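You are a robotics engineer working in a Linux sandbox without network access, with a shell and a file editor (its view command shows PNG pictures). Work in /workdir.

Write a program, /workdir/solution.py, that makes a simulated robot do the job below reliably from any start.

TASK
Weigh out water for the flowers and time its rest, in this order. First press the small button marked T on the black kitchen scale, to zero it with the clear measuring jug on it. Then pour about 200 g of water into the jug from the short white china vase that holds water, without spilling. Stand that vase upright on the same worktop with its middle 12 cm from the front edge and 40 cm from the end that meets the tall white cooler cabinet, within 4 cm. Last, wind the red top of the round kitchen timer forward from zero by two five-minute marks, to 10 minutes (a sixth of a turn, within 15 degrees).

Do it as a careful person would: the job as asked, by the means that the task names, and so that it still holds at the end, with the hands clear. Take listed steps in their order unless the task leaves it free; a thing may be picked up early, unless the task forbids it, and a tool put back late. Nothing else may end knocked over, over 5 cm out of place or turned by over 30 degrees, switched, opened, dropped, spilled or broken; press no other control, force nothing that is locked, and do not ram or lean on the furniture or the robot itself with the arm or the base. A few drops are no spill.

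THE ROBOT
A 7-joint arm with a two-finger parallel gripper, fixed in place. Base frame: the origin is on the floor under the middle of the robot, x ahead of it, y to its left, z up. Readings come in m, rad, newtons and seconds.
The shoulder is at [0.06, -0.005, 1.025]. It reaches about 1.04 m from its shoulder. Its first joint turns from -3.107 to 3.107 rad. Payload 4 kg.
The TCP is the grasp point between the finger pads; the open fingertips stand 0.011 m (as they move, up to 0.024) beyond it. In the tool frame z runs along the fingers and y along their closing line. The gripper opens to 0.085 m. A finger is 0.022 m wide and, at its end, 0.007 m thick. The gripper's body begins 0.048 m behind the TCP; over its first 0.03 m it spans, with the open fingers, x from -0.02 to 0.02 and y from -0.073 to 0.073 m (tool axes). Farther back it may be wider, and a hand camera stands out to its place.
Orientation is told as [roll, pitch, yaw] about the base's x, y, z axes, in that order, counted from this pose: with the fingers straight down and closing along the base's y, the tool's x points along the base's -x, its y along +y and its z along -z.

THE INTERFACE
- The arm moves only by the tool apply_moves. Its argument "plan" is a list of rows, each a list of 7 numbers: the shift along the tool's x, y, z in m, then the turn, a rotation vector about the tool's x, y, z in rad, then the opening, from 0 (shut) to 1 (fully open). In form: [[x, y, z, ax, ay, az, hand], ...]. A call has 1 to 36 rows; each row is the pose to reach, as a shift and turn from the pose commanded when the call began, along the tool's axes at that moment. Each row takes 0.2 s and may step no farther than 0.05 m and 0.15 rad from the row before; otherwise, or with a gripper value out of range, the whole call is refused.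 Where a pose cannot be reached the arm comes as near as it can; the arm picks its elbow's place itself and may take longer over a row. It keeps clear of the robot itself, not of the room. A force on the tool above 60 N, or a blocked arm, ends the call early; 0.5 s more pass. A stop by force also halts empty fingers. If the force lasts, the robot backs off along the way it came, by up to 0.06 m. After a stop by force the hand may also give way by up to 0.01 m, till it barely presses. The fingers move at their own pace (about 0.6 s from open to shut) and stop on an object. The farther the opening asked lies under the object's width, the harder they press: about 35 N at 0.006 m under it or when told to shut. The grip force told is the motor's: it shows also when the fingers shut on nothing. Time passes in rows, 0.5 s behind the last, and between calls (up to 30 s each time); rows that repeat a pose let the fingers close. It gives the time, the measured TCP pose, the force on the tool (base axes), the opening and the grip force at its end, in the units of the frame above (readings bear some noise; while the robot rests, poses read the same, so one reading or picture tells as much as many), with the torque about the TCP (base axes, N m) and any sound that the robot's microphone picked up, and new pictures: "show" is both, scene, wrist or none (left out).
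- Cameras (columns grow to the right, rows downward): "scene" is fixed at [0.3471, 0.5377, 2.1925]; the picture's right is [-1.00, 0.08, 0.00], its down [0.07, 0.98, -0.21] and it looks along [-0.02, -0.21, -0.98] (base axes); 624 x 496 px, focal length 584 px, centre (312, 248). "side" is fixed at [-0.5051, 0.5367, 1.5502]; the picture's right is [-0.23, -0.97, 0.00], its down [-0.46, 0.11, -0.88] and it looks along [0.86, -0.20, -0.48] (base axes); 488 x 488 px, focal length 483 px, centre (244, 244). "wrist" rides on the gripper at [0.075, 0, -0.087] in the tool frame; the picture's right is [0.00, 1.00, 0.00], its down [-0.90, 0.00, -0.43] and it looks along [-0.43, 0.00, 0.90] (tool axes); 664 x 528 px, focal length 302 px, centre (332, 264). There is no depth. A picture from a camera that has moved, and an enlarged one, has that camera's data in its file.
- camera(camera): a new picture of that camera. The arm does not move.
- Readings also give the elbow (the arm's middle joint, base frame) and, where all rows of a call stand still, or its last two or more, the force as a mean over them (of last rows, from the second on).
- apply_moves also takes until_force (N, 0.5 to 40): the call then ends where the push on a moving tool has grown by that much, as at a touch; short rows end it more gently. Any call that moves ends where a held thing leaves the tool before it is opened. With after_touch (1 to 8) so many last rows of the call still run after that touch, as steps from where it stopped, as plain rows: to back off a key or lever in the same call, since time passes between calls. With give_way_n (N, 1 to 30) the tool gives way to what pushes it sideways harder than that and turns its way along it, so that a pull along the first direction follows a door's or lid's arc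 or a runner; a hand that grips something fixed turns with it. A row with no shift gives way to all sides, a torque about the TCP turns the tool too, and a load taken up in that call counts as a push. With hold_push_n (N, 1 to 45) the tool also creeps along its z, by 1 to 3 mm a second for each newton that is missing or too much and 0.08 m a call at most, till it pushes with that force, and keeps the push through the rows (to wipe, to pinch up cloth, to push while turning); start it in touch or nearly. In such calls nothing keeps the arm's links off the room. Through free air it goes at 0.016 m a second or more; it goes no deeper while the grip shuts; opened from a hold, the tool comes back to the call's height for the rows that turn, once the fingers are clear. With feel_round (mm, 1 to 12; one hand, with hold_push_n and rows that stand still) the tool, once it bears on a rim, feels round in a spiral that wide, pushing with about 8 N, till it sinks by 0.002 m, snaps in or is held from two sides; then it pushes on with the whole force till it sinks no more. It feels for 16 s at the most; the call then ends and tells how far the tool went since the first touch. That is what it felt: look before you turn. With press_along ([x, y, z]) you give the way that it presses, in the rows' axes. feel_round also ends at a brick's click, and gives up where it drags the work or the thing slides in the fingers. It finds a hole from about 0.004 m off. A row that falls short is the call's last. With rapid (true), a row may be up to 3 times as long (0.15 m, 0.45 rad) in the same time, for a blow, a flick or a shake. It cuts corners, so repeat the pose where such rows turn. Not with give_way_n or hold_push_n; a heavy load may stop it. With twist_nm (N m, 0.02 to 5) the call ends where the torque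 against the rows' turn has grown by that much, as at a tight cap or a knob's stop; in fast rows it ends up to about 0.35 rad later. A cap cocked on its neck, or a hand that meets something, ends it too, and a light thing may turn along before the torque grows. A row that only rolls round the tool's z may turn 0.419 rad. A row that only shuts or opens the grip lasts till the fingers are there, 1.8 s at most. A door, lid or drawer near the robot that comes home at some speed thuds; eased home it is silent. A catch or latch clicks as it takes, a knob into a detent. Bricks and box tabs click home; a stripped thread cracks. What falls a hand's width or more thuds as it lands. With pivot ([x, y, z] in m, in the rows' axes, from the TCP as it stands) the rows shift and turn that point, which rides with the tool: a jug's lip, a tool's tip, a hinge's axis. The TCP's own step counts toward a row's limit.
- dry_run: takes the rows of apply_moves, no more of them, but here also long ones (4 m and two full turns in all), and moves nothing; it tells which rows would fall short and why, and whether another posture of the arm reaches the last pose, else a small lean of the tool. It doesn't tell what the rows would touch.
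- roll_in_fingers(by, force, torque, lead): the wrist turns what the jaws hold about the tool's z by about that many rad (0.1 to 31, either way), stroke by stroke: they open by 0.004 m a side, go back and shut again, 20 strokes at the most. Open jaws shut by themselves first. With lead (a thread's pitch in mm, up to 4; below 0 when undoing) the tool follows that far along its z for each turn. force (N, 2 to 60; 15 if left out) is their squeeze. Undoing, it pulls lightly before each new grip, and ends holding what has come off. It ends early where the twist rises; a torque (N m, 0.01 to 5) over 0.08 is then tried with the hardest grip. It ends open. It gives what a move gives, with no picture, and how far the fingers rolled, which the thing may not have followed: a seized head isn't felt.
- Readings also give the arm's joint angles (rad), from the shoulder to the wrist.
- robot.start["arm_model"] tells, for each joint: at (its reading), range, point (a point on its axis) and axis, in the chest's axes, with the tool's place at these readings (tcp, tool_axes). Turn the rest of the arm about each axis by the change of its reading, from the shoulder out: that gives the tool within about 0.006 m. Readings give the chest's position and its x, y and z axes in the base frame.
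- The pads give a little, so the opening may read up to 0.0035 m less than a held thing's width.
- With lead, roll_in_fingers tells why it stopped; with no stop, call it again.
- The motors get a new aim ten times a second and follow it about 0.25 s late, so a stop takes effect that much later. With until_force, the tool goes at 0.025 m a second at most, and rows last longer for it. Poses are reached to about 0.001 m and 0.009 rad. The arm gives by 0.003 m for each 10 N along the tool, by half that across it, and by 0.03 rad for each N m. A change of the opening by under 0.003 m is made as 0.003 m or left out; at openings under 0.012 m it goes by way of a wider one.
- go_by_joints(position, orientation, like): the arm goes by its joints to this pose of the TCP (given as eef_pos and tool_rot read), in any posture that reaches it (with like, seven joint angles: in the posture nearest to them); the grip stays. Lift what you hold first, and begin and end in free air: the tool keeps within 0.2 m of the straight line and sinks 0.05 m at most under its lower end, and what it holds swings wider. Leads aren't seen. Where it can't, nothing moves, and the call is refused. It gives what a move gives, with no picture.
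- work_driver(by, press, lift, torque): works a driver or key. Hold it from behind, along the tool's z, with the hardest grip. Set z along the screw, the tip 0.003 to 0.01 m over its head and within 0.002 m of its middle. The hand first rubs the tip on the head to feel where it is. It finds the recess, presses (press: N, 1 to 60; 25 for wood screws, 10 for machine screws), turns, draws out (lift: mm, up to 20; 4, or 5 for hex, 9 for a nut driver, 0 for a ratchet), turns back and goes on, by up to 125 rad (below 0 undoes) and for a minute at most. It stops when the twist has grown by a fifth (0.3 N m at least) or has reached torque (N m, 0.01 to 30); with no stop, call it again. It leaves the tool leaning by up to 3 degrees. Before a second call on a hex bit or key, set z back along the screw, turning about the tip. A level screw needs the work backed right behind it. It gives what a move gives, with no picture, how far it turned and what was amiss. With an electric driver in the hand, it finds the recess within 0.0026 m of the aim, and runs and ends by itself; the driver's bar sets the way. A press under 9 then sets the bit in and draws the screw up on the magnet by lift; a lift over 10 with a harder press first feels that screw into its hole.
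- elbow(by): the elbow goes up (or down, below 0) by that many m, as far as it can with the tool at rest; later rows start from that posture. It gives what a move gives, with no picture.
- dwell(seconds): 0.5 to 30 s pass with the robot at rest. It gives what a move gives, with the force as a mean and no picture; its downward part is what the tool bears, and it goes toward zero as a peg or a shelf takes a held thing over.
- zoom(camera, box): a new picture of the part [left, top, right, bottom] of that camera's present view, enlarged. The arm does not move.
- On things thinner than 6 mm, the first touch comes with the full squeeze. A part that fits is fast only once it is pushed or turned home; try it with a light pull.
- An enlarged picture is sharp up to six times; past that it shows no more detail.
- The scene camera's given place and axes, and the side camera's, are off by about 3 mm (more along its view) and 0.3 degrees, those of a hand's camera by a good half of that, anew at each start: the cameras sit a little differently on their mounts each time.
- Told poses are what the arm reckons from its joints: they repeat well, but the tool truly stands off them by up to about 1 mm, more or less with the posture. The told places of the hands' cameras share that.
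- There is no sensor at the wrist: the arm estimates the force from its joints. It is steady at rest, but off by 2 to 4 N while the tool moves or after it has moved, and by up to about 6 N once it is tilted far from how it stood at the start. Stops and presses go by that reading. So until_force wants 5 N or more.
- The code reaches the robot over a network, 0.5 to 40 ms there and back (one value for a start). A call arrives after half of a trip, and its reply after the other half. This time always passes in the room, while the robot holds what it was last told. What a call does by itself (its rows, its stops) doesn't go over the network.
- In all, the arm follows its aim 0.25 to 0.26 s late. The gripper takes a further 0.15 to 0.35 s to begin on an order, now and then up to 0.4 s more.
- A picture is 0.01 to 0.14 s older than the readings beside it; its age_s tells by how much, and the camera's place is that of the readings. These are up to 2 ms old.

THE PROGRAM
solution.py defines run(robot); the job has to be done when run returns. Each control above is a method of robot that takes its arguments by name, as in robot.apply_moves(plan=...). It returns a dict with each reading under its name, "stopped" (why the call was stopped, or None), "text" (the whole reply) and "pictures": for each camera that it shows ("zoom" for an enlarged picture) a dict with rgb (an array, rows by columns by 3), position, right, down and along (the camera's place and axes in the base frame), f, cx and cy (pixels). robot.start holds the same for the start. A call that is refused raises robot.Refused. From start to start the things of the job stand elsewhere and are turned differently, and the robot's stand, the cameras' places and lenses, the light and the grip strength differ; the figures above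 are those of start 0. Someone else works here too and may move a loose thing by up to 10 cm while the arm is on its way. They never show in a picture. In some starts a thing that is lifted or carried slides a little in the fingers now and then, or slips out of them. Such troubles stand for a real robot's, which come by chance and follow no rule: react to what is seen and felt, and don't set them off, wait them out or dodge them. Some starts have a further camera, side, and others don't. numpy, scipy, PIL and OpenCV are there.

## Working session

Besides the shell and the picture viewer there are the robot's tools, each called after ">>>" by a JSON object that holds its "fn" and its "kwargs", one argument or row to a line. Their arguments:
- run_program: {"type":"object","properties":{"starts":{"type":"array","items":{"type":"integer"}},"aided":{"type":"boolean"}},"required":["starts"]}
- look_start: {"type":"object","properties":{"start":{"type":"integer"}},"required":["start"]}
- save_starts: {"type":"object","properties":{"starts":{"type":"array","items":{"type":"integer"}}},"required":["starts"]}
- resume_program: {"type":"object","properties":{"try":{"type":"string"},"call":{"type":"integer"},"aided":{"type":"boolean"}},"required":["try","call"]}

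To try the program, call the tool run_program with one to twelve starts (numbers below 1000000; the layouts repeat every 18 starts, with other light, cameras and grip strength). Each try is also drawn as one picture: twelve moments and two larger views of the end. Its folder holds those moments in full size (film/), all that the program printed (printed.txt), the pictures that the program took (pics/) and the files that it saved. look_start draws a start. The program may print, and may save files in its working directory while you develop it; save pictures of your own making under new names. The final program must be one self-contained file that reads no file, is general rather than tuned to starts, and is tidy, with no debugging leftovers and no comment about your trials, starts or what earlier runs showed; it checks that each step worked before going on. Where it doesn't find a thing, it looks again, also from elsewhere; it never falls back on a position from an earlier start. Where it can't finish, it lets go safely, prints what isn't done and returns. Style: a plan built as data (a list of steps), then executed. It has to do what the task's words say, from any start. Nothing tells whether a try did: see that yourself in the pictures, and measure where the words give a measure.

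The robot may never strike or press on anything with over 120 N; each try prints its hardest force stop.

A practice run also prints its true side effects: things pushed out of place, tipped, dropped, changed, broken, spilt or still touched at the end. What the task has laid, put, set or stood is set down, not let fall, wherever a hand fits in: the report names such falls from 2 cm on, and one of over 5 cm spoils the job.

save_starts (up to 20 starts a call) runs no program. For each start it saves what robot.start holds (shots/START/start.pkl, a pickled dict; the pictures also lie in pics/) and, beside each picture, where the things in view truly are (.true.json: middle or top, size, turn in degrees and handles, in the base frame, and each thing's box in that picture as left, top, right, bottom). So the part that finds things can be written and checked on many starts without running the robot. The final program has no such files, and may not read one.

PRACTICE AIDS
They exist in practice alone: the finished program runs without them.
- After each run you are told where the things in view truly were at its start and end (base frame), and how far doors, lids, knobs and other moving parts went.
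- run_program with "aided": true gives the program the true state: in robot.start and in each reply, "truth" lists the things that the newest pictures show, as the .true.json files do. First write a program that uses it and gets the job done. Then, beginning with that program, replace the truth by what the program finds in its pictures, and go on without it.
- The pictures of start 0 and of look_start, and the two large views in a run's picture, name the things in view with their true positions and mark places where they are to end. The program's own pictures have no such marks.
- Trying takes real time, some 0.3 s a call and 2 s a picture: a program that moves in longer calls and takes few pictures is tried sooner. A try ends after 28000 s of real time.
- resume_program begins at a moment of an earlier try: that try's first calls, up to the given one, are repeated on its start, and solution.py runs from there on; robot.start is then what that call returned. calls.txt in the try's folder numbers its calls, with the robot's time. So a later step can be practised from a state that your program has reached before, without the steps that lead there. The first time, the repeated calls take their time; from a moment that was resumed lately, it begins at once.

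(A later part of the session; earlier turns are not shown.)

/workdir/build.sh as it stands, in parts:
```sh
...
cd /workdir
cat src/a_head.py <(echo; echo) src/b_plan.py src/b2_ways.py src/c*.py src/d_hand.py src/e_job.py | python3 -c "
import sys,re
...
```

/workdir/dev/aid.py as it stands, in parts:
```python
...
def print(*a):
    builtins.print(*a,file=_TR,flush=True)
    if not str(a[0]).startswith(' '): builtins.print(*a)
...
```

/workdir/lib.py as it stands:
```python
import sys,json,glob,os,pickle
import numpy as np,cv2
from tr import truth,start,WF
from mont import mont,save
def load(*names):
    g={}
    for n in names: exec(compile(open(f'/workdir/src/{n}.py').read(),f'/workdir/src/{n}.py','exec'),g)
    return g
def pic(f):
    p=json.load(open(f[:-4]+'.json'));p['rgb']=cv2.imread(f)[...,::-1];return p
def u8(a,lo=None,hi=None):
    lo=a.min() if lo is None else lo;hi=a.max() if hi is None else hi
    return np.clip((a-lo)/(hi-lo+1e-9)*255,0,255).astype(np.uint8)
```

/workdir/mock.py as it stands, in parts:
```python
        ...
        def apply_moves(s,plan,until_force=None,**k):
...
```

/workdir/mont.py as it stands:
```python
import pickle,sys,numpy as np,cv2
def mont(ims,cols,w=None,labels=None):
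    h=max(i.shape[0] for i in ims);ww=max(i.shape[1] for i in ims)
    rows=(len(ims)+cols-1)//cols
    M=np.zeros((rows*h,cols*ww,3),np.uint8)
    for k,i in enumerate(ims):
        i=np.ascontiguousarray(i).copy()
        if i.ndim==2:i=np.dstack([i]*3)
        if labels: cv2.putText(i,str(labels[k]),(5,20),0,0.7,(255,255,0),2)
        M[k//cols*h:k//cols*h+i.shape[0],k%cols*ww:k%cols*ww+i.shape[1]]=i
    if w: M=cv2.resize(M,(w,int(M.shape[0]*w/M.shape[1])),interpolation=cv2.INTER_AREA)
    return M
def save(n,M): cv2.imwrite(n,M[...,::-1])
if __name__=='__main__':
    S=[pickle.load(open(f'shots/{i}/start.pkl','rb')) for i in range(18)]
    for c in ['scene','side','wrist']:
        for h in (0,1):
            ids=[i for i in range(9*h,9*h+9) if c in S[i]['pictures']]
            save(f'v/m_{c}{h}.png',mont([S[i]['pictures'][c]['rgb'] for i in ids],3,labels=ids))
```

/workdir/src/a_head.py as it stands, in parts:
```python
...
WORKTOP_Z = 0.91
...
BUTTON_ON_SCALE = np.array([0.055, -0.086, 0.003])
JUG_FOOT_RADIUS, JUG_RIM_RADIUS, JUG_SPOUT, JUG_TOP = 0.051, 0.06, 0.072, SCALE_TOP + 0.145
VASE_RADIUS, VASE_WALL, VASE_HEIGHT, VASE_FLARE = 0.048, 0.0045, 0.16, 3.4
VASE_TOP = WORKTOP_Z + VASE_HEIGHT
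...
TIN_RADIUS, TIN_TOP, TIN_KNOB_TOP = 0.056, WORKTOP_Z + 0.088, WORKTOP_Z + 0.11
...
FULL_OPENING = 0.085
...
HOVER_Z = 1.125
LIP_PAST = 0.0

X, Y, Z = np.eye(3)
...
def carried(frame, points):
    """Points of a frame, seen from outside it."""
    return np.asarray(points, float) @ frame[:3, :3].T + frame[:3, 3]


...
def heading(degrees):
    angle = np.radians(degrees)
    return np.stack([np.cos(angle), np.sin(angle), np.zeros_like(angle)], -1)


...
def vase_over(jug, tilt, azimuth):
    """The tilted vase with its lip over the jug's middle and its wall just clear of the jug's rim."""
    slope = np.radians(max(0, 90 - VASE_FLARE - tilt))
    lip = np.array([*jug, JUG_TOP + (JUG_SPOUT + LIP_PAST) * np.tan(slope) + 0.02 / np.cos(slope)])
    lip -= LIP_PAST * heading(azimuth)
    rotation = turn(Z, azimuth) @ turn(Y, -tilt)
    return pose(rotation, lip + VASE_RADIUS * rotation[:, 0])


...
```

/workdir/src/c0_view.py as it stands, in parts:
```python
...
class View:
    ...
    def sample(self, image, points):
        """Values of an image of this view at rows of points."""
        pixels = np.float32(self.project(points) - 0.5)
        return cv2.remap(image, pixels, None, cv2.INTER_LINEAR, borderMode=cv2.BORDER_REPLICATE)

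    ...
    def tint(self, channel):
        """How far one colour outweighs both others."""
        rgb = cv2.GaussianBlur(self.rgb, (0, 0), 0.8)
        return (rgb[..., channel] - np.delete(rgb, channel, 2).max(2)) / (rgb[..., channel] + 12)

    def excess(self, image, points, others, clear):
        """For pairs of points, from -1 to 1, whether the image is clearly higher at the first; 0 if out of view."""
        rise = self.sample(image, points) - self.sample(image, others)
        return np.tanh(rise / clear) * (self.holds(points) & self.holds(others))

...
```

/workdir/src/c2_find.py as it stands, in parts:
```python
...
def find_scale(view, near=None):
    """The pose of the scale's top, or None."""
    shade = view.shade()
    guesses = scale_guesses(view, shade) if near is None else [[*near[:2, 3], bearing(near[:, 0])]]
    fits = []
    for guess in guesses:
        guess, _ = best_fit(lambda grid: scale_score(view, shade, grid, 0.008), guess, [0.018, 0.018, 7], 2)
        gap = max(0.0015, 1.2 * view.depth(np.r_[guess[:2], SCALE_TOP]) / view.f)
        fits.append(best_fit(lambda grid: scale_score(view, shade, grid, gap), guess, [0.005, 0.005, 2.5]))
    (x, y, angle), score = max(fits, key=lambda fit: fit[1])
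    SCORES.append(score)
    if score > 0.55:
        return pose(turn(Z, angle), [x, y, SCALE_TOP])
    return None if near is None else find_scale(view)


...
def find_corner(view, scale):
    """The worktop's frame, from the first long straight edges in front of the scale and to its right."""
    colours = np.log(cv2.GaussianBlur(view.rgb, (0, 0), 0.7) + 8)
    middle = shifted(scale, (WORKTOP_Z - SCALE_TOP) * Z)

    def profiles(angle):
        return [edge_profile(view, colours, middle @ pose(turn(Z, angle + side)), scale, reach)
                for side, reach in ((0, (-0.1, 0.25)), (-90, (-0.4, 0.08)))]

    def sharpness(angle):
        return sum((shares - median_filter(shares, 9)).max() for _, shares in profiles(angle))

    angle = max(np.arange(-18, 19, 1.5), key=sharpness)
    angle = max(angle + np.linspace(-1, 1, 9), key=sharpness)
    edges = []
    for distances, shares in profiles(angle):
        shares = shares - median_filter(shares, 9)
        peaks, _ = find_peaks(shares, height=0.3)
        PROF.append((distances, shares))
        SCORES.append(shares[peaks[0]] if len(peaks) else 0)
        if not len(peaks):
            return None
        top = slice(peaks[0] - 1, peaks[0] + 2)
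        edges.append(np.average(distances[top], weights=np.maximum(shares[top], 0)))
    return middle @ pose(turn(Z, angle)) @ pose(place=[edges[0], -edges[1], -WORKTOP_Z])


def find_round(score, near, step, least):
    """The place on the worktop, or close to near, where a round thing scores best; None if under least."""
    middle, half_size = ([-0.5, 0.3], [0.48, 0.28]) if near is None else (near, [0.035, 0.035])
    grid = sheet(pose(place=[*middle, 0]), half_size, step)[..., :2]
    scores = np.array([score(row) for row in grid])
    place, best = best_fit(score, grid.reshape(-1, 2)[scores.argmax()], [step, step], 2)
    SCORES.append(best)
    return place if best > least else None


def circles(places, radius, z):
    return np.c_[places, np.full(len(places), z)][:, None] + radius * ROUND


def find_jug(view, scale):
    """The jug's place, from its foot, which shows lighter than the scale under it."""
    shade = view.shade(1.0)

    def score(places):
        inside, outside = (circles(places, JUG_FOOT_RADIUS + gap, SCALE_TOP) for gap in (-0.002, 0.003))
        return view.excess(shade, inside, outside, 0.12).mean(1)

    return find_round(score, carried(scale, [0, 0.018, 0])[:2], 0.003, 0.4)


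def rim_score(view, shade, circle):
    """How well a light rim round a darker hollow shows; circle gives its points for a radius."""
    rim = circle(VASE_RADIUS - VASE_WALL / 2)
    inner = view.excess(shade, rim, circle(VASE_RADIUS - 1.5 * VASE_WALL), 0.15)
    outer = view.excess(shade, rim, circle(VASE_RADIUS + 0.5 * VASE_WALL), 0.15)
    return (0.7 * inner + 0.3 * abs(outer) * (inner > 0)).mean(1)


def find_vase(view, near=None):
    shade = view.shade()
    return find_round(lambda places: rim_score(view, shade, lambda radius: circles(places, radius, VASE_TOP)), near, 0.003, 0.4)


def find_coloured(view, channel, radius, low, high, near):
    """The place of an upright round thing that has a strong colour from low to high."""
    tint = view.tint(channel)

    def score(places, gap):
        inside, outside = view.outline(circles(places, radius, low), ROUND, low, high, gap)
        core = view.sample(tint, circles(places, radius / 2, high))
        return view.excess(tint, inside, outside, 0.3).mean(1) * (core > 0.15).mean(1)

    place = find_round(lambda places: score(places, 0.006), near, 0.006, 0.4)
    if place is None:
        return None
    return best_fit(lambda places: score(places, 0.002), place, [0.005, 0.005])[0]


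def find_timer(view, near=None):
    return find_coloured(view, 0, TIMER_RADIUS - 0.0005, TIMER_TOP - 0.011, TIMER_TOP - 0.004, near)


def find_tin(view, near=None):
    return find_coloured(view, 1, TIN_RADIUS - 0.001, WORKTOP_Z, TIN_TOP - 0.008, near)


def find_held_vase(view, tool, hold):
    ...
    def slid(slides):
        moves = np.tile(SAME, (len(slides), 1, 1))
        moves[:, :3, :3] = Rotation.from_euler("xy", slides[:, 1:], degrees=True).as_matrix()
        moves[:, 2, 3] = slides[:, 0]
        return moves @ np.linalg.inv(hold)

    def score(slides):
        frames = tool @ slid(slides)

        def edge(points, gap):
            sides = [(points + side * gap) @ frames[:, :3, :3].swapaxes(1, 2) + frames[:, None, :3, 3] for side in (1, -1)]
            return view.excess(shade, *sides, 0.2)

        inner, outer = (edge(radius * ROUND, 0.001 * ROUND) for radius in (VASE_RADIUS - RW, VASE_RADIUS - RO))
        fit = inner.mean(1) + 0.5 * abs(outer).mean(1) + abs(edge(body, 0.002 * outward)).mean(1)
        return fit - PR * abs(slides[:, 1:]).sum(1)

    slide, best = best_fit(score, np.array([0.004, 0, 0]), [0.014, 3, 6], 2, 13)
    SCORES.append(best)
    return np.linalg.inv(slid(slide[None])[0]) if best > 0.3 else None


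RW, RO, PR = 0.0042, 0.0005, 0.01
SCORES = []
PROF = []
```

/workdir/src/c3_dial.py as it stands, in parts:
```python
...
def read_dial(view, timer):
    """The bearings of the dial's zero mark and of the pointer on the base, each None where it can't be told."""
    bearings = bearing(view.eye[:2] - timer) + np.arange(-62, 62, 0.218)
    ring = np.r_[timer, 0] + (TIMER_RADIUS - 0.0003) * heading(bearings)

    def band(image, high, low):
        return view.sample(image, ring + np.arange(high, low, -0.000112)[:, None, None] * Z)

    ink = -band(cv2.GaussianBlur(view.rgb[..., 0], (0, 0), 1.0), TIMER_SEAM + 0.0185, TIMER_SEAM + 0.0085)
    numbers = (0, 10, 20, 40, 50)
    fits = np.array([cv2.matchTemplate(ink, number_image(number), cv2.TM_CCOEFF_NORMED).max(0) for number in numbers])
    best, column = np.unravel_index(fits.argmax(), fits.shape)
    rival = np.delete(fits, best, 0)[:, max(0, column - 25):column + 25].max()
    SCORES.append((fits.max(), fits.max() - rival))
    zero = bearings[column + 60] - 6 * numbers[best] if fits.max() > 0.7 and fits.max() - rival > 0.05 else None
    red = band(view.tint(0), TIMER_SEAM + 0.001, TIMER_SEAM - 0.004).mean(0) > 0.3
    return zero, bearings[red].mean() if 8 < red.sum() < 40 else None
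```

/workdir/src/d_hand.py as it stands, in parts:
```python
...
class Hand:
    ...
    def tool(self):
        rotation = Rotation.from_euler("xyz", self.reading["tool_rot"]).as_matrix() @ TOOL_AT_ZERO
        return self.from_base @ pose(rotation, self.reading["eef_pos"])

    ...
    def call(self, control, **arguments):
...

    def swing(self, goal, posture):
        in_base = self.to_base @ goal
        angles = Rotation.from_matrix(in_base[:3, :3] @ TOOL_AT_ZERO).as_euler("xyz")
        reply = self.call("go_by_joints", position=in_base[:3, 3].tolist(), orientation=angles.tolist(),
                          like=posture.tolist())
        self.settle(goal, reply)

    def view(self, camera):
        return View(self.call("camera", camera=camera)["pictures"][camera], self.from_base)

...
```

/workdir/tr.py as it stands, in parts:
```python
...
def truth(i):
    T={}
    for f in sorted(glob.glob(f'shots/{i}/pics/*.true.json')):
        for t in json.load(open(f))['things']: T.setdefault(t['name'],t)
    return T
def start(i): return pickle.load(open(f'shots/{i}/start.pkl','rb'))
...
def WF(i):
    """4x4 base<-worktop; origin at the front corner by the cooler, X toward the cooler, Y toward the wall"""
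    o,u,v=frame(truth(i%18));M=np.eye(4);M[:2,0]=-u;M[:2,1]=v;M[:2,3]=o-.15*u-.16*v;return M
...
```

```bash
cd /workdir && tail -45 runs/012_start21/trace.txt | cut -c1-220; cat runs/012_start21/printed.txt | tail
```

```text
     held depth 0.0306 turned 1.1
  #88 apply_moves t=133.8 tcp [-0.316  0.09   1.074] w 0.0051 F [ 1.9  1.3 -8.5] T [-0.36  0.12 -0.1 ] q [ 0.67  0.29  0.07  1.42 -0.08  1.44  0.19]  
     in hand [ 0.001  -0.0013  0.0006] tilt 1 cmd 0.2 [0.944, 1.105]
     held depth 0.0313 turned 0.9
     display scene None
     display side 201
The scale shows 201 g.
  #92 apply_moves t=136.2 tcp [-0.357  0.12   1.075] w 0.0051 F [ 0.4  0.8 -7.8] T [-0.33  0.02 -0.09] q [ 0.78  0.36  0.09  1.33 -0.09  1.47  0.11]  
     in hand [ 0.0004 -0.0019  0.0002] tilt 1 cmd 0.1 [0.944, 1.106]
     held depth 0.0305 turned 1.0
  #94 apply_moves t=140.9 tcp [-0.356  0.12   1.04 ] w 0.0051 F [ 0.7  0.6 -6.5] T [-0.32  0.    0.06] q [ 0.78  0.37  0.09  1.42 -0.09  1.36  0.11] stopped in row 21: the force on the tool changed by as much as was aske
  #95 apply_moves t=142.4 tcp [-0.356  0.12   1.04 ] w 0.0128 F [ 0.8  0.3 -1.5] T [-0.11  0.17  0.  ] q [ 0.78  0.37  0.09  1.42 -0.09  1.36  0.11]  
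  #96 apply_moves t=143.5 tcp [-0.356  0.12   1.04 ] w 0.0358 F [ 0.5  0.3 -1.6] T [-0.1   0.15 -0.01] q [ 0.78  0.37  0.09  1.42 -0.09  1.36  0.11]  
  #97 apply_moves t=146.0 tcp [-0.357  0.119  1.125] w 0.0358 F [ 1.6 -0.2 -1.2] T [-0.05  0.13  0.05] q [ 0.77  0.35  0.08  1.18 -0.09  1.62  0.09]  
     find vase wrist [-0.3989  0.1176] 
The vase stands 0.3 cm from its place.
  #99 apply_moves t=147.7 tcp [-0.357  0.119  1.125] w 0.0851 F [ 1.5 -0.2 -1.2] T [-0.05  0.13  0.05] q [ 0.77  0.35  0.08  1.18 -0.09  1.62  0.09]  
     find timer scene [-0.7468  0.4047] 
  #101 go_by_joints t=150.0 tcp [-0.501  0.205  1.154] w 0.0851 F [ 2.9 -1.2 -2.6] T [ 0.16  0.48 -0.05] q [ 0.71  0.36 -0.22  1.17 -0.24  1.3   0.37]  
  #102 go_by_joints t=152.2 tcp [-0.636  0.213  1.125] w 0.0851 F [ 3.4  0.2 -2.5] T [0.14 0.34 0.22] q [ 0.63  0.43 -0.56  1.36 -0.29  0.9   0.86]  
   way None cost 0.72 own 0.39 of 82 planned q [ 0.63  0.43 -0.57  1.36 -0.29  0.89  0.86]
     find timer wrist [-0.7468  0.4047] 
     dial -0.0 true now 0.0
  #105 go_by_joints t=162.1 tcp [-0.707  0.383  1.126] w 0.0851 F [ 4.6  1.6 -3.2] T [0.02 0.34 0.57] q [ 0.9   0.78 -0.17  0.92 -0.82  0.89  1.23]  
   way (120, 58, 62, 0, 0) cost 1.82 own 1.16 of 147 planned q [ 0.9   0.77 -0.16  0.93 -0.83  0.88  1.24]
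     find timer wrist [-0.7468  0.4047] 
  #107 apply_moves t=164.3 tcp [-0.707  0.383  0.988] w 0.0851 F [ 4.   1.2 -4. ] T [0.03 0.33 0.39] q [ 0.82  0.9  -0.31  1.15 -0.96  0.64  1.58]  
     find timer wrist [-0.7468  0.4047] 
  #109 apply_moves t=167.4 tcp [-0.74   0.401  0.966] w 0.0851 F [ 4.4  1.5 -5.1] T [0.24 0.53 0.43] q [ 0.89  0.99 -0.29  1.04 -0.93  0.62  1.53]  
  #110 apply_moves t=168.5 tcp [-0.74   0.401  0.966] w 0.0611 F [ 4.4  1.3 -4.6] T [0.26 0.45 0.39] q [ 0.89  0.99 -0.29  1.05 -0.93  0.62  1.54]  
  #111 apply_moves t=170.3 tcp [-0.74   0.401  0.965] w 0.0611 F [ 3.4 -3.8 12.4] T [0.17 0.62 0.42] q [ 0.88  0.99 -0.32  1.06 -0.95  0.6   1.57]  
  #112 apply_moves t=175.4 tcp [-0.748  0.398  0.963] w 0.0611 F [ 2.2 -1.2 12.5] T [ 0.1  -0.42  0.27] q [ 1.2   1.01 -0.6   1.16 -1.37 -0.92  1.4 ]  
  #113 apply_moves t=177.6 tcp [-0.747  0.398  0.963] w 0.0851 F [ 3.6  1.4 -5.3] T [ 0.21 -0.13  0.3 ] q [ 1.2   1.01 -0.6   1.16 -1.37 -0.92  1.4 ]  
  #114 apply_moves t=180.3 tcp [-0.747  0.359  1.103] w 0.0851 F [ 5.  -0.5 -4.4] T [ 0.28 -0.24  0.48] q [ 1.2   0.81 -0.7   1.09 -1.62 -1.03  1.7 ]  
Could not wind the timer: a move fell short.
  #115 apply_moves t=181.0 tcp [-0.747  0.359  1.103] w 0.0851 F [ 5.2 -0.6 -4.6] T [ 0.29 -0.23  0.51] q [ 1.2   0.81 -0.7   1.09 -1.62 -1.03  1.7 ]  
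  #116 apply_moves t=182.2 tcp [-0.748  0.36   1.125] w 0.0851 F [ 5.2 -0.2 -4.6] T [ 0.32 -0.19  0.46] q [ 1.2   0.8  -0.72  1.04 -1.65 -1.06  1.76]  
  #117 apply_moves t=182.9 tcp [-0.748  0.36   1.124] w 0.0851 F [ 5.2 -0.1 -4.7] T [ 0.33 -0.2   0.47] q [ 1.2   0.8  -0.72  1.04 -1.65 -1.06  1.76]  
     find timer scene [-0.7489  0.4054] 
  #119 go_by_joints t=185.8 tcp [-0.748  0.184  1.125] w 0.0851 F [ 4.9 -0.1 -1.7] T [-0.02  0.31  0.35] q [ 1.18  0.61 -0.9   1.22 -2.   -1.31  1.81]  
   way None cost 0.53 own 0.31 of 80 planned q [ 1.18  0.6  -0.89  1.22 -2.01 -1.31  1.81]
     find timer wrist [-0.7489  0.4054] 
     dial -62.1 true now 62.1
The timer's dial is wound by 62 degrees.
The job is done.
The scale shows 201 g.
The vase stands 0.3 cm from its place.
Could not wind the timer: a move fell short.
The timer's dial is wound by 62 degrees.
The job is done.
```

View /workdir/runs/012_start21/film.png

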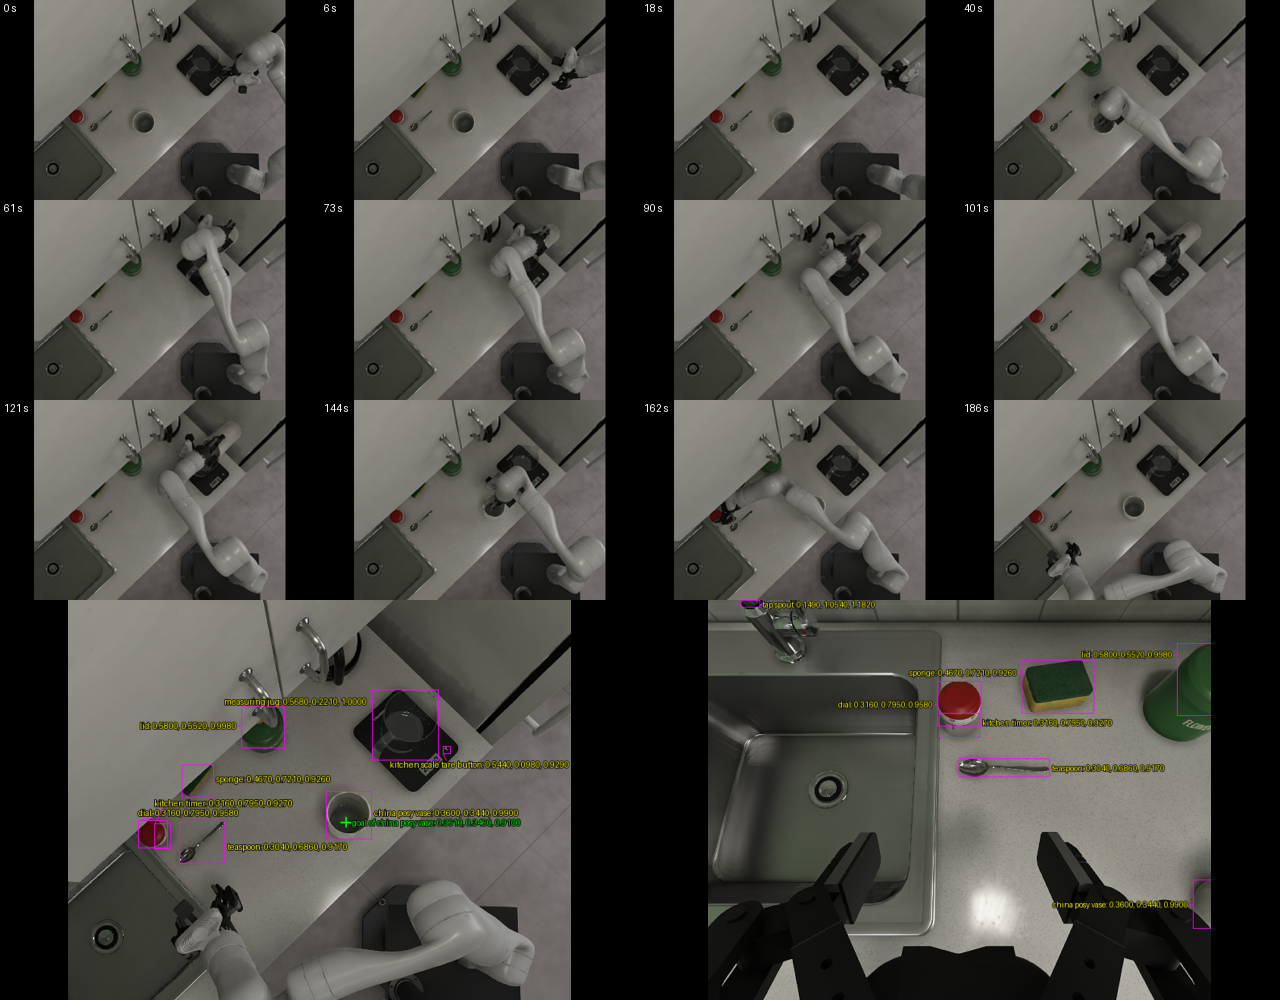

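```bash
cd /workdir && sed -n '108,117p' runs/012_start21/calls.txt | cut -c1-600; for r in runs/01[12]_*; do echo $r; grep -A9 -E "way \([0-9-]+, [0-9-]+, [0-9.]+, " $r/trace.txt | grep -E "way|w 0.0[68]" | tail -5 | cut -c1-130 | tail -3; done
```

```text
108 164.4 s camera
109 167.4 s apply_moves
110 168.5 s apply_moves
111 170.3 s apply_moves
112 175.4 s apply_moves
113 177.6 s apply_moves
114 180.3 s apply_moves
115 181.0 s apply_moves
116 182.2 s apply_moves
117 182.9 s apply_moves
runs/011_start10
  #101 apply_moves t=182.7 tcp [-0.34   0.307  0.968] w 0.0612 F [-1.1 -3.6 12.4] T [ 0.14  0.11 -0.03] q [ 1.01  0.83  0.39  0.91
  #102 apply_moves t=184.3 tcp [-0.341  0.308  0.968] w 0.0853 F [-1.2 -0.4  1.2] T [ 0.1  -0.26 -0.05] q [ 1.01  0.83  0.39  0.91
  #103 apply_moves t=186.8 tcp [-0.351  0.27   1.114] w 0.0853 F [-0.1 -2.8  1.7] T [ 0.59 -0.07  0.17] q [ 1.09  0.56  0.41  1.  
runs/011_start14
runs/011_start2
  #107 apply_moves t=170.8 tcp [-0.667  0.132  0.969] w 0.0612 F [-1.7 -3.5 13. ] T [ 0.31 -0.15  0.03] q [ 1.26  0.65 -0.29  1.26
  #108 apply_moves t=172.3 tcp [-0.667  0.132  0.969] w 0.0852 F [-0.8 -2.4  0.1] T [ 0.37 -0.12  0.02] q [ 1.26  0.65 -0.29  1.26
  #109 apply_moves t=174.8 tcp [-0.669  0.12   1.115] w 0.0852 F [ 0.4 -3.3 -0.3] T [ 0.44  0.12 -0.04] q [ 1.29  0.58 -0.3   0.9 
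runs/011_start7
  #103 apply_moves t=164.2 tcp [-0.717  0.207  0.969] w 0.0616 F [-2.8 -1.7 12.6] T [-0.18 -0.3   0.04] q [ 0.81  0.69  0.26  1.15
  #104 apply_moves t=165.7 tcp [-0.717  0.208  0.968] w 0.085 F [-0.6  0.2 -1.3] T [ 0.06 -0.21 -0.07] q [ 0.81  0.7   0.26  1.15 
  #105 apply_moves t=168.2 tcp [-0.717  0.194  1.114] w 0.085 F [-0.3  0.7 -0.2] T [-0.06 -0.17 -0.17] q [ 0.79  0.64  0.26  0.77 
runs/011_start8
  #110 apply_moves t=186.1 tcp [-0.393  0.268  0.969] w 0.0612 F [-1.1 -0.9 14.3] T [-0.39 -0.06  0.1 ] q [ 1.1   0.76  0.26  1.03
  #111 apply_moves t=187.7 tcp [-0.393  0.268  0.969] w 0.0852 F [-0.3  0.5  0.5] T [-0.15 -0.15  0.08] q [ 1.1   0.76  0.26  1.03
  #112 apply_moves t=190.2 tcp [-0.412  0.235  1.115] w 0.0852 F [-1.8  2.6  0.6] T [-0.28 -0.18 -0.05] q [ 1.2   0.52  0.29  1.05
runs/011_start9
  #110 apply_moves t=184.1 tcp [-0.372  0.244  0.969] w 0.0621 F [-0.3  1.1 13.8] T [-0.42  0.07  0.06] q [ 0.83  0.71  0.26  1.08
  #111 apply_moves t=185.6 tcp [-0.371  0.244  0.969] w 0.0853 F [ 1.2  1.4 -0.1] T [-0.29  0.12  0.02] q [ 0.83  0.71  0.26  1.08
  #112 apply_moves t=188.1 tcp [-0.372  0.243  1.116] w 0.0853 F [ 1.6  1.4 -1. ] T [-0.25  0.36 -0.02] q [ 0.84  0.34  0.24  1.32
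runs/012_start13
  #99 apply_moves t=170.4 tcp [-0.316  0.307  0.97 ] w 0.0619 F [-2.8 -4.  12.3] T [ 0.38 -0.21  0.26] q [ 1.03  0.69  0.41  1.18 
  #100 apply_moves t=172.0 tcp [-0.317  0.307  0.969] w 0.0847 F [-1.  -0.3  1. ] T [ 0.23 -0.22  0.2 ] q [ 1.03  0.69  0.41  1.18
  #101 apply_moves t=175.2 tcp [-0.326  0.271  1.116] w 0.0847 F [-0.9  0.2  0.3] T [ 0.14 -0.09  0.04] q [ 1.11  0.42  0.43  1.22
runs/012_start14
runs/012_start21
  #112 apply_moves t=175.4 tcp [-0.748  0.398  0.963] w 0.0611 F [ 2.2 -1.2 12.5] T [ 0.1  -0.42  0.27] q [ 1.2   1.01 -0.6   1.16
  #113 apply_moves t=177.6 tcp [-0.747  0.398  0.963] w 0.0851 F [ 3.6  1.4 -5.3] T [ 0.21 -0.13  0.3 ] q [ 1.2   1.01 -0.6   1.16
  #114 apply_moves t=180.3 tcp [-0.747  0.359  1.103] w 0.0851 F [ 5.  -0.5 -4.4] T [ 0.28 -0.24  0.48] q [ 1.2   0.81 -0.7   1.09
runs/012_start29
  #96 apply_moves t=150.3 tcp [-0.657  0.14   0.969] w 0.0616 F [ 0.3 -3.6 12.5] T [0.12 0.57 0.24] q [ 1.38  0.65  0.1   1.19 -0.
  #97 apply_moves t=151.9 tcp [-0.657  0.14   0.969] w 0.0853 F [ 0.5 -0.4 -0.5] T [0.15 0.36 0.22] q [ 1.38  0.64  0.09  1.19 -0.
  #98 apply_moves t=154.4 tcp [-0.657  0.14   1.116] w 0.0853 F [ 0.2 -1.5  0.7] T [0.22 0.03 0.07] q [ 1.36  0.64  0.08  0.73 -0.
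runs/012_start30
  #109 apply_moves t=184.3 tcp [-0.662  0.21   0.969] w 0.0615 F [-2.6  1.4 13.7] T [-0.06 -0.38 -0.03] q [ 0.11  0.53  0.53  1.5 
  #110 apply_moves t=185.9 tcp [-0.662  0.21   0.969] w 0.0852 F [-1.7 -0.1 -0.7] T [-0.02 -0.38 -0.08] q [ 0.11  0.53  0.53  1.5 
  #111 apply_moves t=188.4 tcp [-0.661  0.197  1.116] w 0.0852 F [-1.5 -0.7 -0.8] T [ 0.09 -0.53 -0.14] q [ 0.11  0.43  0.56  1.17
runs/012_start33
  #110 apply_moves t=182.3 tcp [-0.728  0.427  0.967] w 0.062 F [ 0.3 -3.9 13.4] T [0.23 0.15 0.19] q [ 1.29  0.91 -0.    1.    0.
  #111 apply_moves t=183.9 tcp [-0.728  0.427  0.967] w 0.0848 F [ 1.4 -2.2 -1.2] T [0.41 0.27 0.23] q [ 1.29  0.91 -0.    1.    0
  #112 apply_moves t=186.4 tcp [-0.72   0.395  1.108] w 0.0848 F [ 0.2 -2.  -2.2] T [0.58 0.01 0.04] q [ 1.27  0.75 -0.09  0.84  0
runs/012_start34
  #95 apply_moves t=154.2 tcp [-0.551  0.324  0.968] w 0.0612 F [-0.6  2.  13.4] T [-0.44 -0.1  -0.21] q [ 0.88  0.65  0.74  1.49 
  #96 apply_moves t=155.7 tcp [-0.551  0.325  0.968] w 0.0852 F [ 0.1  0.5 -1. ] T [-0.34 -0.19 -0.25] q [ 0.88  0.65  0.74  1.49 
  #97 apply_moves t=158.2 tcp [-0.562  0.304  1.116] w 0.0852 F [ 0.5  1.9 -0.3] T [-0.32 -0.04 -0.39] q [ 0.92  0.51  0.78  1.2  
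runs/012_start35
  #98 apply_moves t=163.5 tcp [-0.683  0.117  0.969] w 0.062 F [-1.1 -0.8 12.2] T [-0.15 -0.04  0.01] q [ 1.4   0.63  0.01  1.21 -
  #99 apply_moves t=165.3 tcp [-0.683  0.117  0.969] w 0.0852 F [-0.7  0.9 -1.2] T [-0.11 -0.11  0.  ] q [ 1.4   0.63  0.01  1.22 
  #100 apply_moves t=167.8 tcp [-0.684  0.116  1.115] w 0.0852 F [ 0.2  1.1 -2. ] T [-0.22  0.01 -0.03] q [ 1.39  0.62 -0.    0.77
runs/012_start37
  #101 apply_moves t=170.0 tcp [-0.654  0.077  0.969] w 0.0616 F [ 1.2 -5.5 13.1] T [ 0.12 -0.16  0.25] q [ 0.97  0.54 -0.75  1.54
  #102 apply_moves t=171.6 tcp [-0.654  0.077  0.969] w 0.0852 F [ 0.6 -2.   0.3] T [ 0.17 -0.27  0.21] q [ 0.97  0.55 -0.75  1.54
  #103 apply_moves t=174.1 tcp [-0.653  0.076  1.119] w 0.0852 F [ 0.3 -0.4  0.7] T [ 0.14 -0.23  0.11] q [ 1.    0.46 -0.78  1.16
runs/012_start42
  #96 apply_moves t=153.4 tcp [-0.703  0.248  0.968] w 0.0616 F [-0.3 -1.4 13.4] T [-0.18  0.01 -0.02] q [ 1.35  0.74  0.05  1.05 
  #97 apply_moves t=155.0 tcp [-0.703  0.248  0.968] w 0.0851 F [ 0.2 -0.5  0.9] T [ 0.02  0.04 -0.05] q [ 1.35  0.74  0.05  1.05 
  #98 apply_moves t=157.5 tcp [-0.705  0.236  1.115] w 0.0851 F [0.3 0.6 0.4] T [-0.31  0.03 -0.22] q [ 1.35  0.72  0.04  0.62  0.
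runs/012_start58
  #100 apply_moves t=152.6 tcp [-0.656  0.207  0.968] w 0.0619 F [-0.1 -2.7 13. ] T [ 0.   -0.21 -0.05] q [ 1.35  0.63  0.01  1.26
  #101 apply_moves t=154.2 tcp [-0.656  0.207  0.968] w 0.0852 F [-0.3 -0.2 -0.6] T [ 0.02 -0.13 -0.07] q [ 1.35  0.63  0.01  1.26
  #102 apply_moves t=156.7 tcp [-0.656  0.195  1.114] w 0.0852 F [-1.5 -0.2 -0.9] T [-0.07 -0.16 -0.2 ] q [ 1.35  0.56 -0.01  0.92
runs/012_start59
  #99 apply_moves t=163.9 tcp [-0.686  0.11   0.97 ] w 0.0615 F [-0.4 -3.8 12.5] T [ 0.28  0.05 -0.04] q [ 1.15  0.59 -0.31  1.33 
  #100 apply_moves t=165.7 tcp [-0.686  0.11   0.97 ] w 0.0852 F [-0.6 -1.4  1.4] T [ 0.46 -0.07 -0.06] q [ 1.14  0.59 -0.31  1.33
  #101 apply_moves t=168.2 tcp [-0.686  0.11   1.118] w 0.0852 F [-0.5 -1.4  0. ] T [ 0.54 -0.08 -0.41] q [ 1.17  0.54 -0.32  0.92
```

```bash
cd /workdir && cat > solution.py <<'EOF'
import numpy as np
def run(robot):
    print(robot.start['eef_pos'], robot.start['ft_force'])
    for plan in ([[0,0,0,0,0,0,1]], [[0,0,0,0,0,0,1]]*3, [[0,0,-0.001,0,0,0,1]]*3, [[0,0,-0.005,0,0,0,1]]*3):
        r=robot.apply_moves(plan=plan); print(r['eef_pos'], r['ft_force'], r['stopped'])
EOF
```

```text
(no output)
```

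>>> {"fn": "resume_program", "kwargs": {
  "try": "012_start21",
  "call": 112
}}

```text
start 21: the program ran to its end; ended at 181 s after 4 calls; force stops 0; side effects: none; picture: runs/013_start21/film.png
truly, at the start (base frame, m): kitchen scale tare button middle [0.544, 0.098, 0.929], slid to -0.0 (shut 0.0, open 0.002); china posy vase middle [0.288, 0.472, 0.99], turned -32.0 degrees; measuring jug middle [0.568, 0.221, 1.0], turned 135.0 degrees; right sink unit worktop top [0.509, 0.464, 0.91], turned -45.0 degrees; dial middle [0.317, 0.793, 0.958], turned to 0.0 degrees (shut 0.0, open 355.0); kitchen scale middle [0.566, 0.198, 0.919], turned -45.0 degrees; kettle middle [0.779, 0.392, 1.024], turned -165.0 degrees; top sink unit drawer middle [0.504, 0.379, 0.787], slid to 0.0 (shut 0.0, open 0.475)
truly, at the end (base frame, m): kitchen scale tare button middle [0.544, 0.098, 0.929], slid to -0.0 (shut 0.0, open 0.002); china posy vase middle [0.36, 0.344, 0.99], turned -30.0 degrees; measuring jug middle [0.568, 0.221, 1.0], turned 135.0 degrees; right sink unit worktop top [0.509, 0.464, 0.91], turned -45.0 degrees; dial middle [0.316, 0.795, 0.958], turned to 62.6 degrees (shut 0.0, open 355.0); kitchen timer middle [0.316, 0.795, 0.927], turned -62.0 degrees; teaspoon middle [0.304, 0.686, 0.917], turned 135.0 degrees; sponge middle [0.467, 0.721, 0.926]; tap lever middle [0.246, 1.067, 0.982], turned to -0.0 degrees (shut 0.0, open 40.0); flower food tin middle [0.58, 0.552, 0.95], turned -45.0 degrees; lid middle [0.58, 0.552, 0.998], turned -45.0 degrees; tap spout middle [0.149, 1.054, 1.182], turned to 0.0 degrees (shut 0.0, open 60.0)
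truly, parts that move: kitchen scale tare button slides from 0 (shut) to 2 (open) mm: -0 at the start, -0 to 1.7 on the way, -0 at the end; dial turns from 0 (shut) to 355 (open) degrees: 0 at the start, 0 to 63.5 on the way, 62.6 at the end; top sink unit drawer slides from 0 (shut) to 475 (open) mm: 0 at the start, 0 to 0 on the way, 0 at the end; kettle switch turns from 0 (shut) to 14 (open) degrees: 0 at the start, 0 to 0 on the way, 0 at the end; second sink unit drawer slides from 0 (shut) to 475 (open) mm: 0 at the start, 0 to 0 on the way, 0 at the end; tap lever turns from 0 (shut) to 40 (open) degrees: -0 at the start, -0 to -0 on the way, -0 at the end; tap spout turns from 0 (shut) to 60 (open) degrees: 0 at the start, 0 to 0 on the way, 0 at the end
[0.312, 0.789, 0.9632] [2.2, -1.2, 12.5]
[0.3119, 0.7888, 0.963] [3.6, 1.4, -5.3] None
[0.3119, 0.7888, 0.9632] [3.7, 1.4, -5.2] None
[0.3114, 0.7877, 0.9433] [3.7, 2.1, -4.7] None
[0.3083, 0.7847, 0.9469] [4.1, 0.7, -5.2] None
```

```bash
cd /workdir && cp -r src src_bak1 && python3 - <<'EOF'
import re
def sub(f,a,b,n=1):
    s=open(f).read();assert s.count(a)>=1,(f,a);s=s.replace(a,b) if n==0 else s.replace(a,b,n);open(f,'w').write(s)
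f='src/a_head.py'
sub(f,'LIP_PAST = 0.0\n','')
sub(f,'(JUG_SPOUT + LIP_PAST)','JUG_SPOUT')
sub(f,'    lip -= LIP_PAST * heading(azimuth)\n','')
f='src/c2_find.py'
sub(f,'    SCORES.append(score)\n    if score > 0.55:','    if score > 0.45:')
sub(f,'        PROF.append((distances, shares))\n        SCORES.append(shares[peaks[0]] if len(peaks) else 0)\n','')
sub(f,'    SCORES.append(best)\n','',0)
sub(f,'''def find_round(score, near, step, least):
    """The place on the worktop, or close to near, where a round thing scores best; None if under least."""
    middle, half_size = ([-0.5, 0.3], [0.48, 0.28]) if near is None else (near, [0.035, 0.035])''',
'''def find_round(score, near, step, least, reach=0.035):
    """The place on the worktop, or within reach of near, where a round thing scores best; None if under least."""
    middle, half_size = ([-0.5, 0.3], [0.48, 0.28]) if near is None else (near, [reach, reach])''')
sub(f,'carried(scale, [0, 0.018, 0])[:2], 0.003, 0.4)','scale[:2, 3], 0.003, 0.4, reach=0.07)')
s=open(f).read()
a=s.index('def rim_score');b=s.index('def find_coloured')
s=s[:a]+'''def find_vase(view, near=None):
    """The standing vase's place, from its light rim round a darker hollow that is not the tin's green."""
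    shade, green = view.shade(), view.tint(1)

    def score(places):
        rim, inside, outside, hollow = (circles(places, VASE_RADIUS - walls * VASE_WALL, VASE_TOP)
                                        for walls in (0.5, 1.5, -0.5, 3))
        inner, outer = view.excess(shade, rim, inside, 0.15), view.excess(shade, rim, outside, 0.15)
        if near is not None:
            outer = abs(outer) * (inner > 0)
        return (0.7 * inner + 0.3 * outer).mean(1) * (view.sample(green, hollow) < 0.15).mean(1)

    return find_round(score, near, 0.003, 0.45 if near is None else 0.55)


'''+s[b:]
s=s.replace('def find_coloured(view, channel, radius, low, high, near):','def find_coloured(view, channel, radius, low, high, near, least):')
s=s.replace('near, 0.006, 0.4)','near, 0.006, least)')
s=s.replace('TIMER_TOP - 0.004, near)','TIMER_TOP - 0.004, near, 0.4)')
s=s.replace('''def find_tin(view, near=None):
    return find_coloured(view, 1, TIN_RADIUS - 0.001, WORKTOP_Z, TIN_TOP - 0.008, near)''','''def find_tin(view):
    return find_coloured(view, 1, TIN_RADIUS - 0.001, WORKTOP_Z, TIN_TOP - 0.008, None, 0.3)''')
s=s.replace('(VASE_RADIUS - RW, VASE_RADIUS - RO)','(VASE_RADIUS - 0.0042, VASE_RADIUS - 0.0005)').replace('fit - PR *','fit - 0.01 *')
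s=s.replace('''    return np.linalg.inv(slid(slide[None])[0]) if best > 0.3 else None''','''    # The pads keep the wall between them, so only a slide and a turn in their plane count.
    return np.linalg.inv(slid(slide[None] * [1, 0, 1])[0]) if best > 0.8 else None''')
s=s[:s.index('RW, RO, PR =')]
open(f,'w').write(s)
sub('src/c3_dial.py','    SCORES.append((fits.max(), fits.max() - rival))\n','')
f='src/d_hand.py'
sub(f,'''    def swing(self''','''    def ease_off(self):
        """Lifts the hand briskly, since a press leaves its commanded pose below the true one."""
        rows = [[*(rise * self.aim[2, :3]), 0, 0, 0, self.opening / FULL_OPENING] for rise in (0.015, 0.025, 0.03)]
        self.call("apply_moves", plan=rows)
        self.aim = self.tool()

    def swing(self''')
s=open('lib.py').read()
s=s.replace("    return g\n","""    g['SCORES']=[];bf=g.get('best_fit')
    def best_fit(*a,**k):
        r=bf(*a,**k);g['SCORES'].append(r[1]);return r
    if bf: g['best_fit']=best_fit
    return g
""",1);open('lib.py','w').write(s)
EOF
python3 - <<'EOF'
from lib import *
for i in range(18):
    T=truth(i);W=WF(i);Wi=np.linalg.inv(W);wy=np.degrees(np.arctan2(W[1,0],W[0,0]))
    f=lambda n:(Wi@np.r_[T[n]['centre'],1])[:2].round(2).tolist() if n in T else None
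    print(i,'vase',f('china posy vase'),'timer',f('dial'),'yaw',round((T['kitchen timer']['yaw']-wy+180)%360-180) if 'kitchen timer' in T else None,'base',Wi[:2,3].round(2),'side' in start(i)['pictures'])
EOF
```

```text
0 vase [-0.52, 0.13] timer [-0.73, 0.24] yaw None base [-0.41 -0.38] True
1 vase [-0.52, 0.21] timer [-0.65, 0.08] yaw None base [-0.41 -0.33] True
2 vase [-0.53, 0.24] timer [-0.66, 0.13] yaw None base [-0.41 -0.43] True
3 vase [-0.54, 0.16] timer [-0.75, 0.4] yaw None base [-0.41 -0.38] True
4 vase [-0.51, 0.12] timer [-0.66, 0.21] yaw None base [-0.41 -0.38] True
5 vase [-0.5, 0.12] timer [-0.69, 0.11] yaw None base [-0.46 -0.38] True
6 vase [-0.51, 0.18] timer [-0.7, 0.25] yaw None base [-0.46 -0.38] True
7 vase [-0.52, 0.16] timer [-0.72, 0.21] yaw None base [-0.36 -0.38] True
8 vase [-0.52, 0.18] timer [-0.39, 0.27] yaw None base [-0.36 -0.43] True
9 vase [-0.53, 0.28] timer [-0.37, 0.24] yaw -46 base [-0.46 -0.38] True
10 vase [-0.5, 0.12] timer [-0.34, 0.31] yaw None base [-0.36 -0.43] True
11 vase [-0.52, 0.15] timer [-0.66, 0.14] yaw None base [-0.41 -0.38] True
12 vase [-0.53, 0.23] timer [-0.66, 0.21] yaw -180 base [-0.36 -0.33] True
13 vase [-0.57, 0.17] timer [-0.32, 0.31] yaw 118 base [-0.36 -0.38] True
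14 vase [-0.51, 0.12] timer [-0.49, 0.5] yaw None base [-0.81 -0.28] True
15 vase [-0.54, 0.18] timer [-0.73, 0.43] yaw None base [-0.41 -0.38] True
16 vase [-0.51, 0.13] timer [-0.55, 0.33] yaw -142 base [-0.41 -0.33] True
17 vase [-0.54, 0.16] timer [-0.68, 0.12] yaw None base [-0.41 -0.38] True
```

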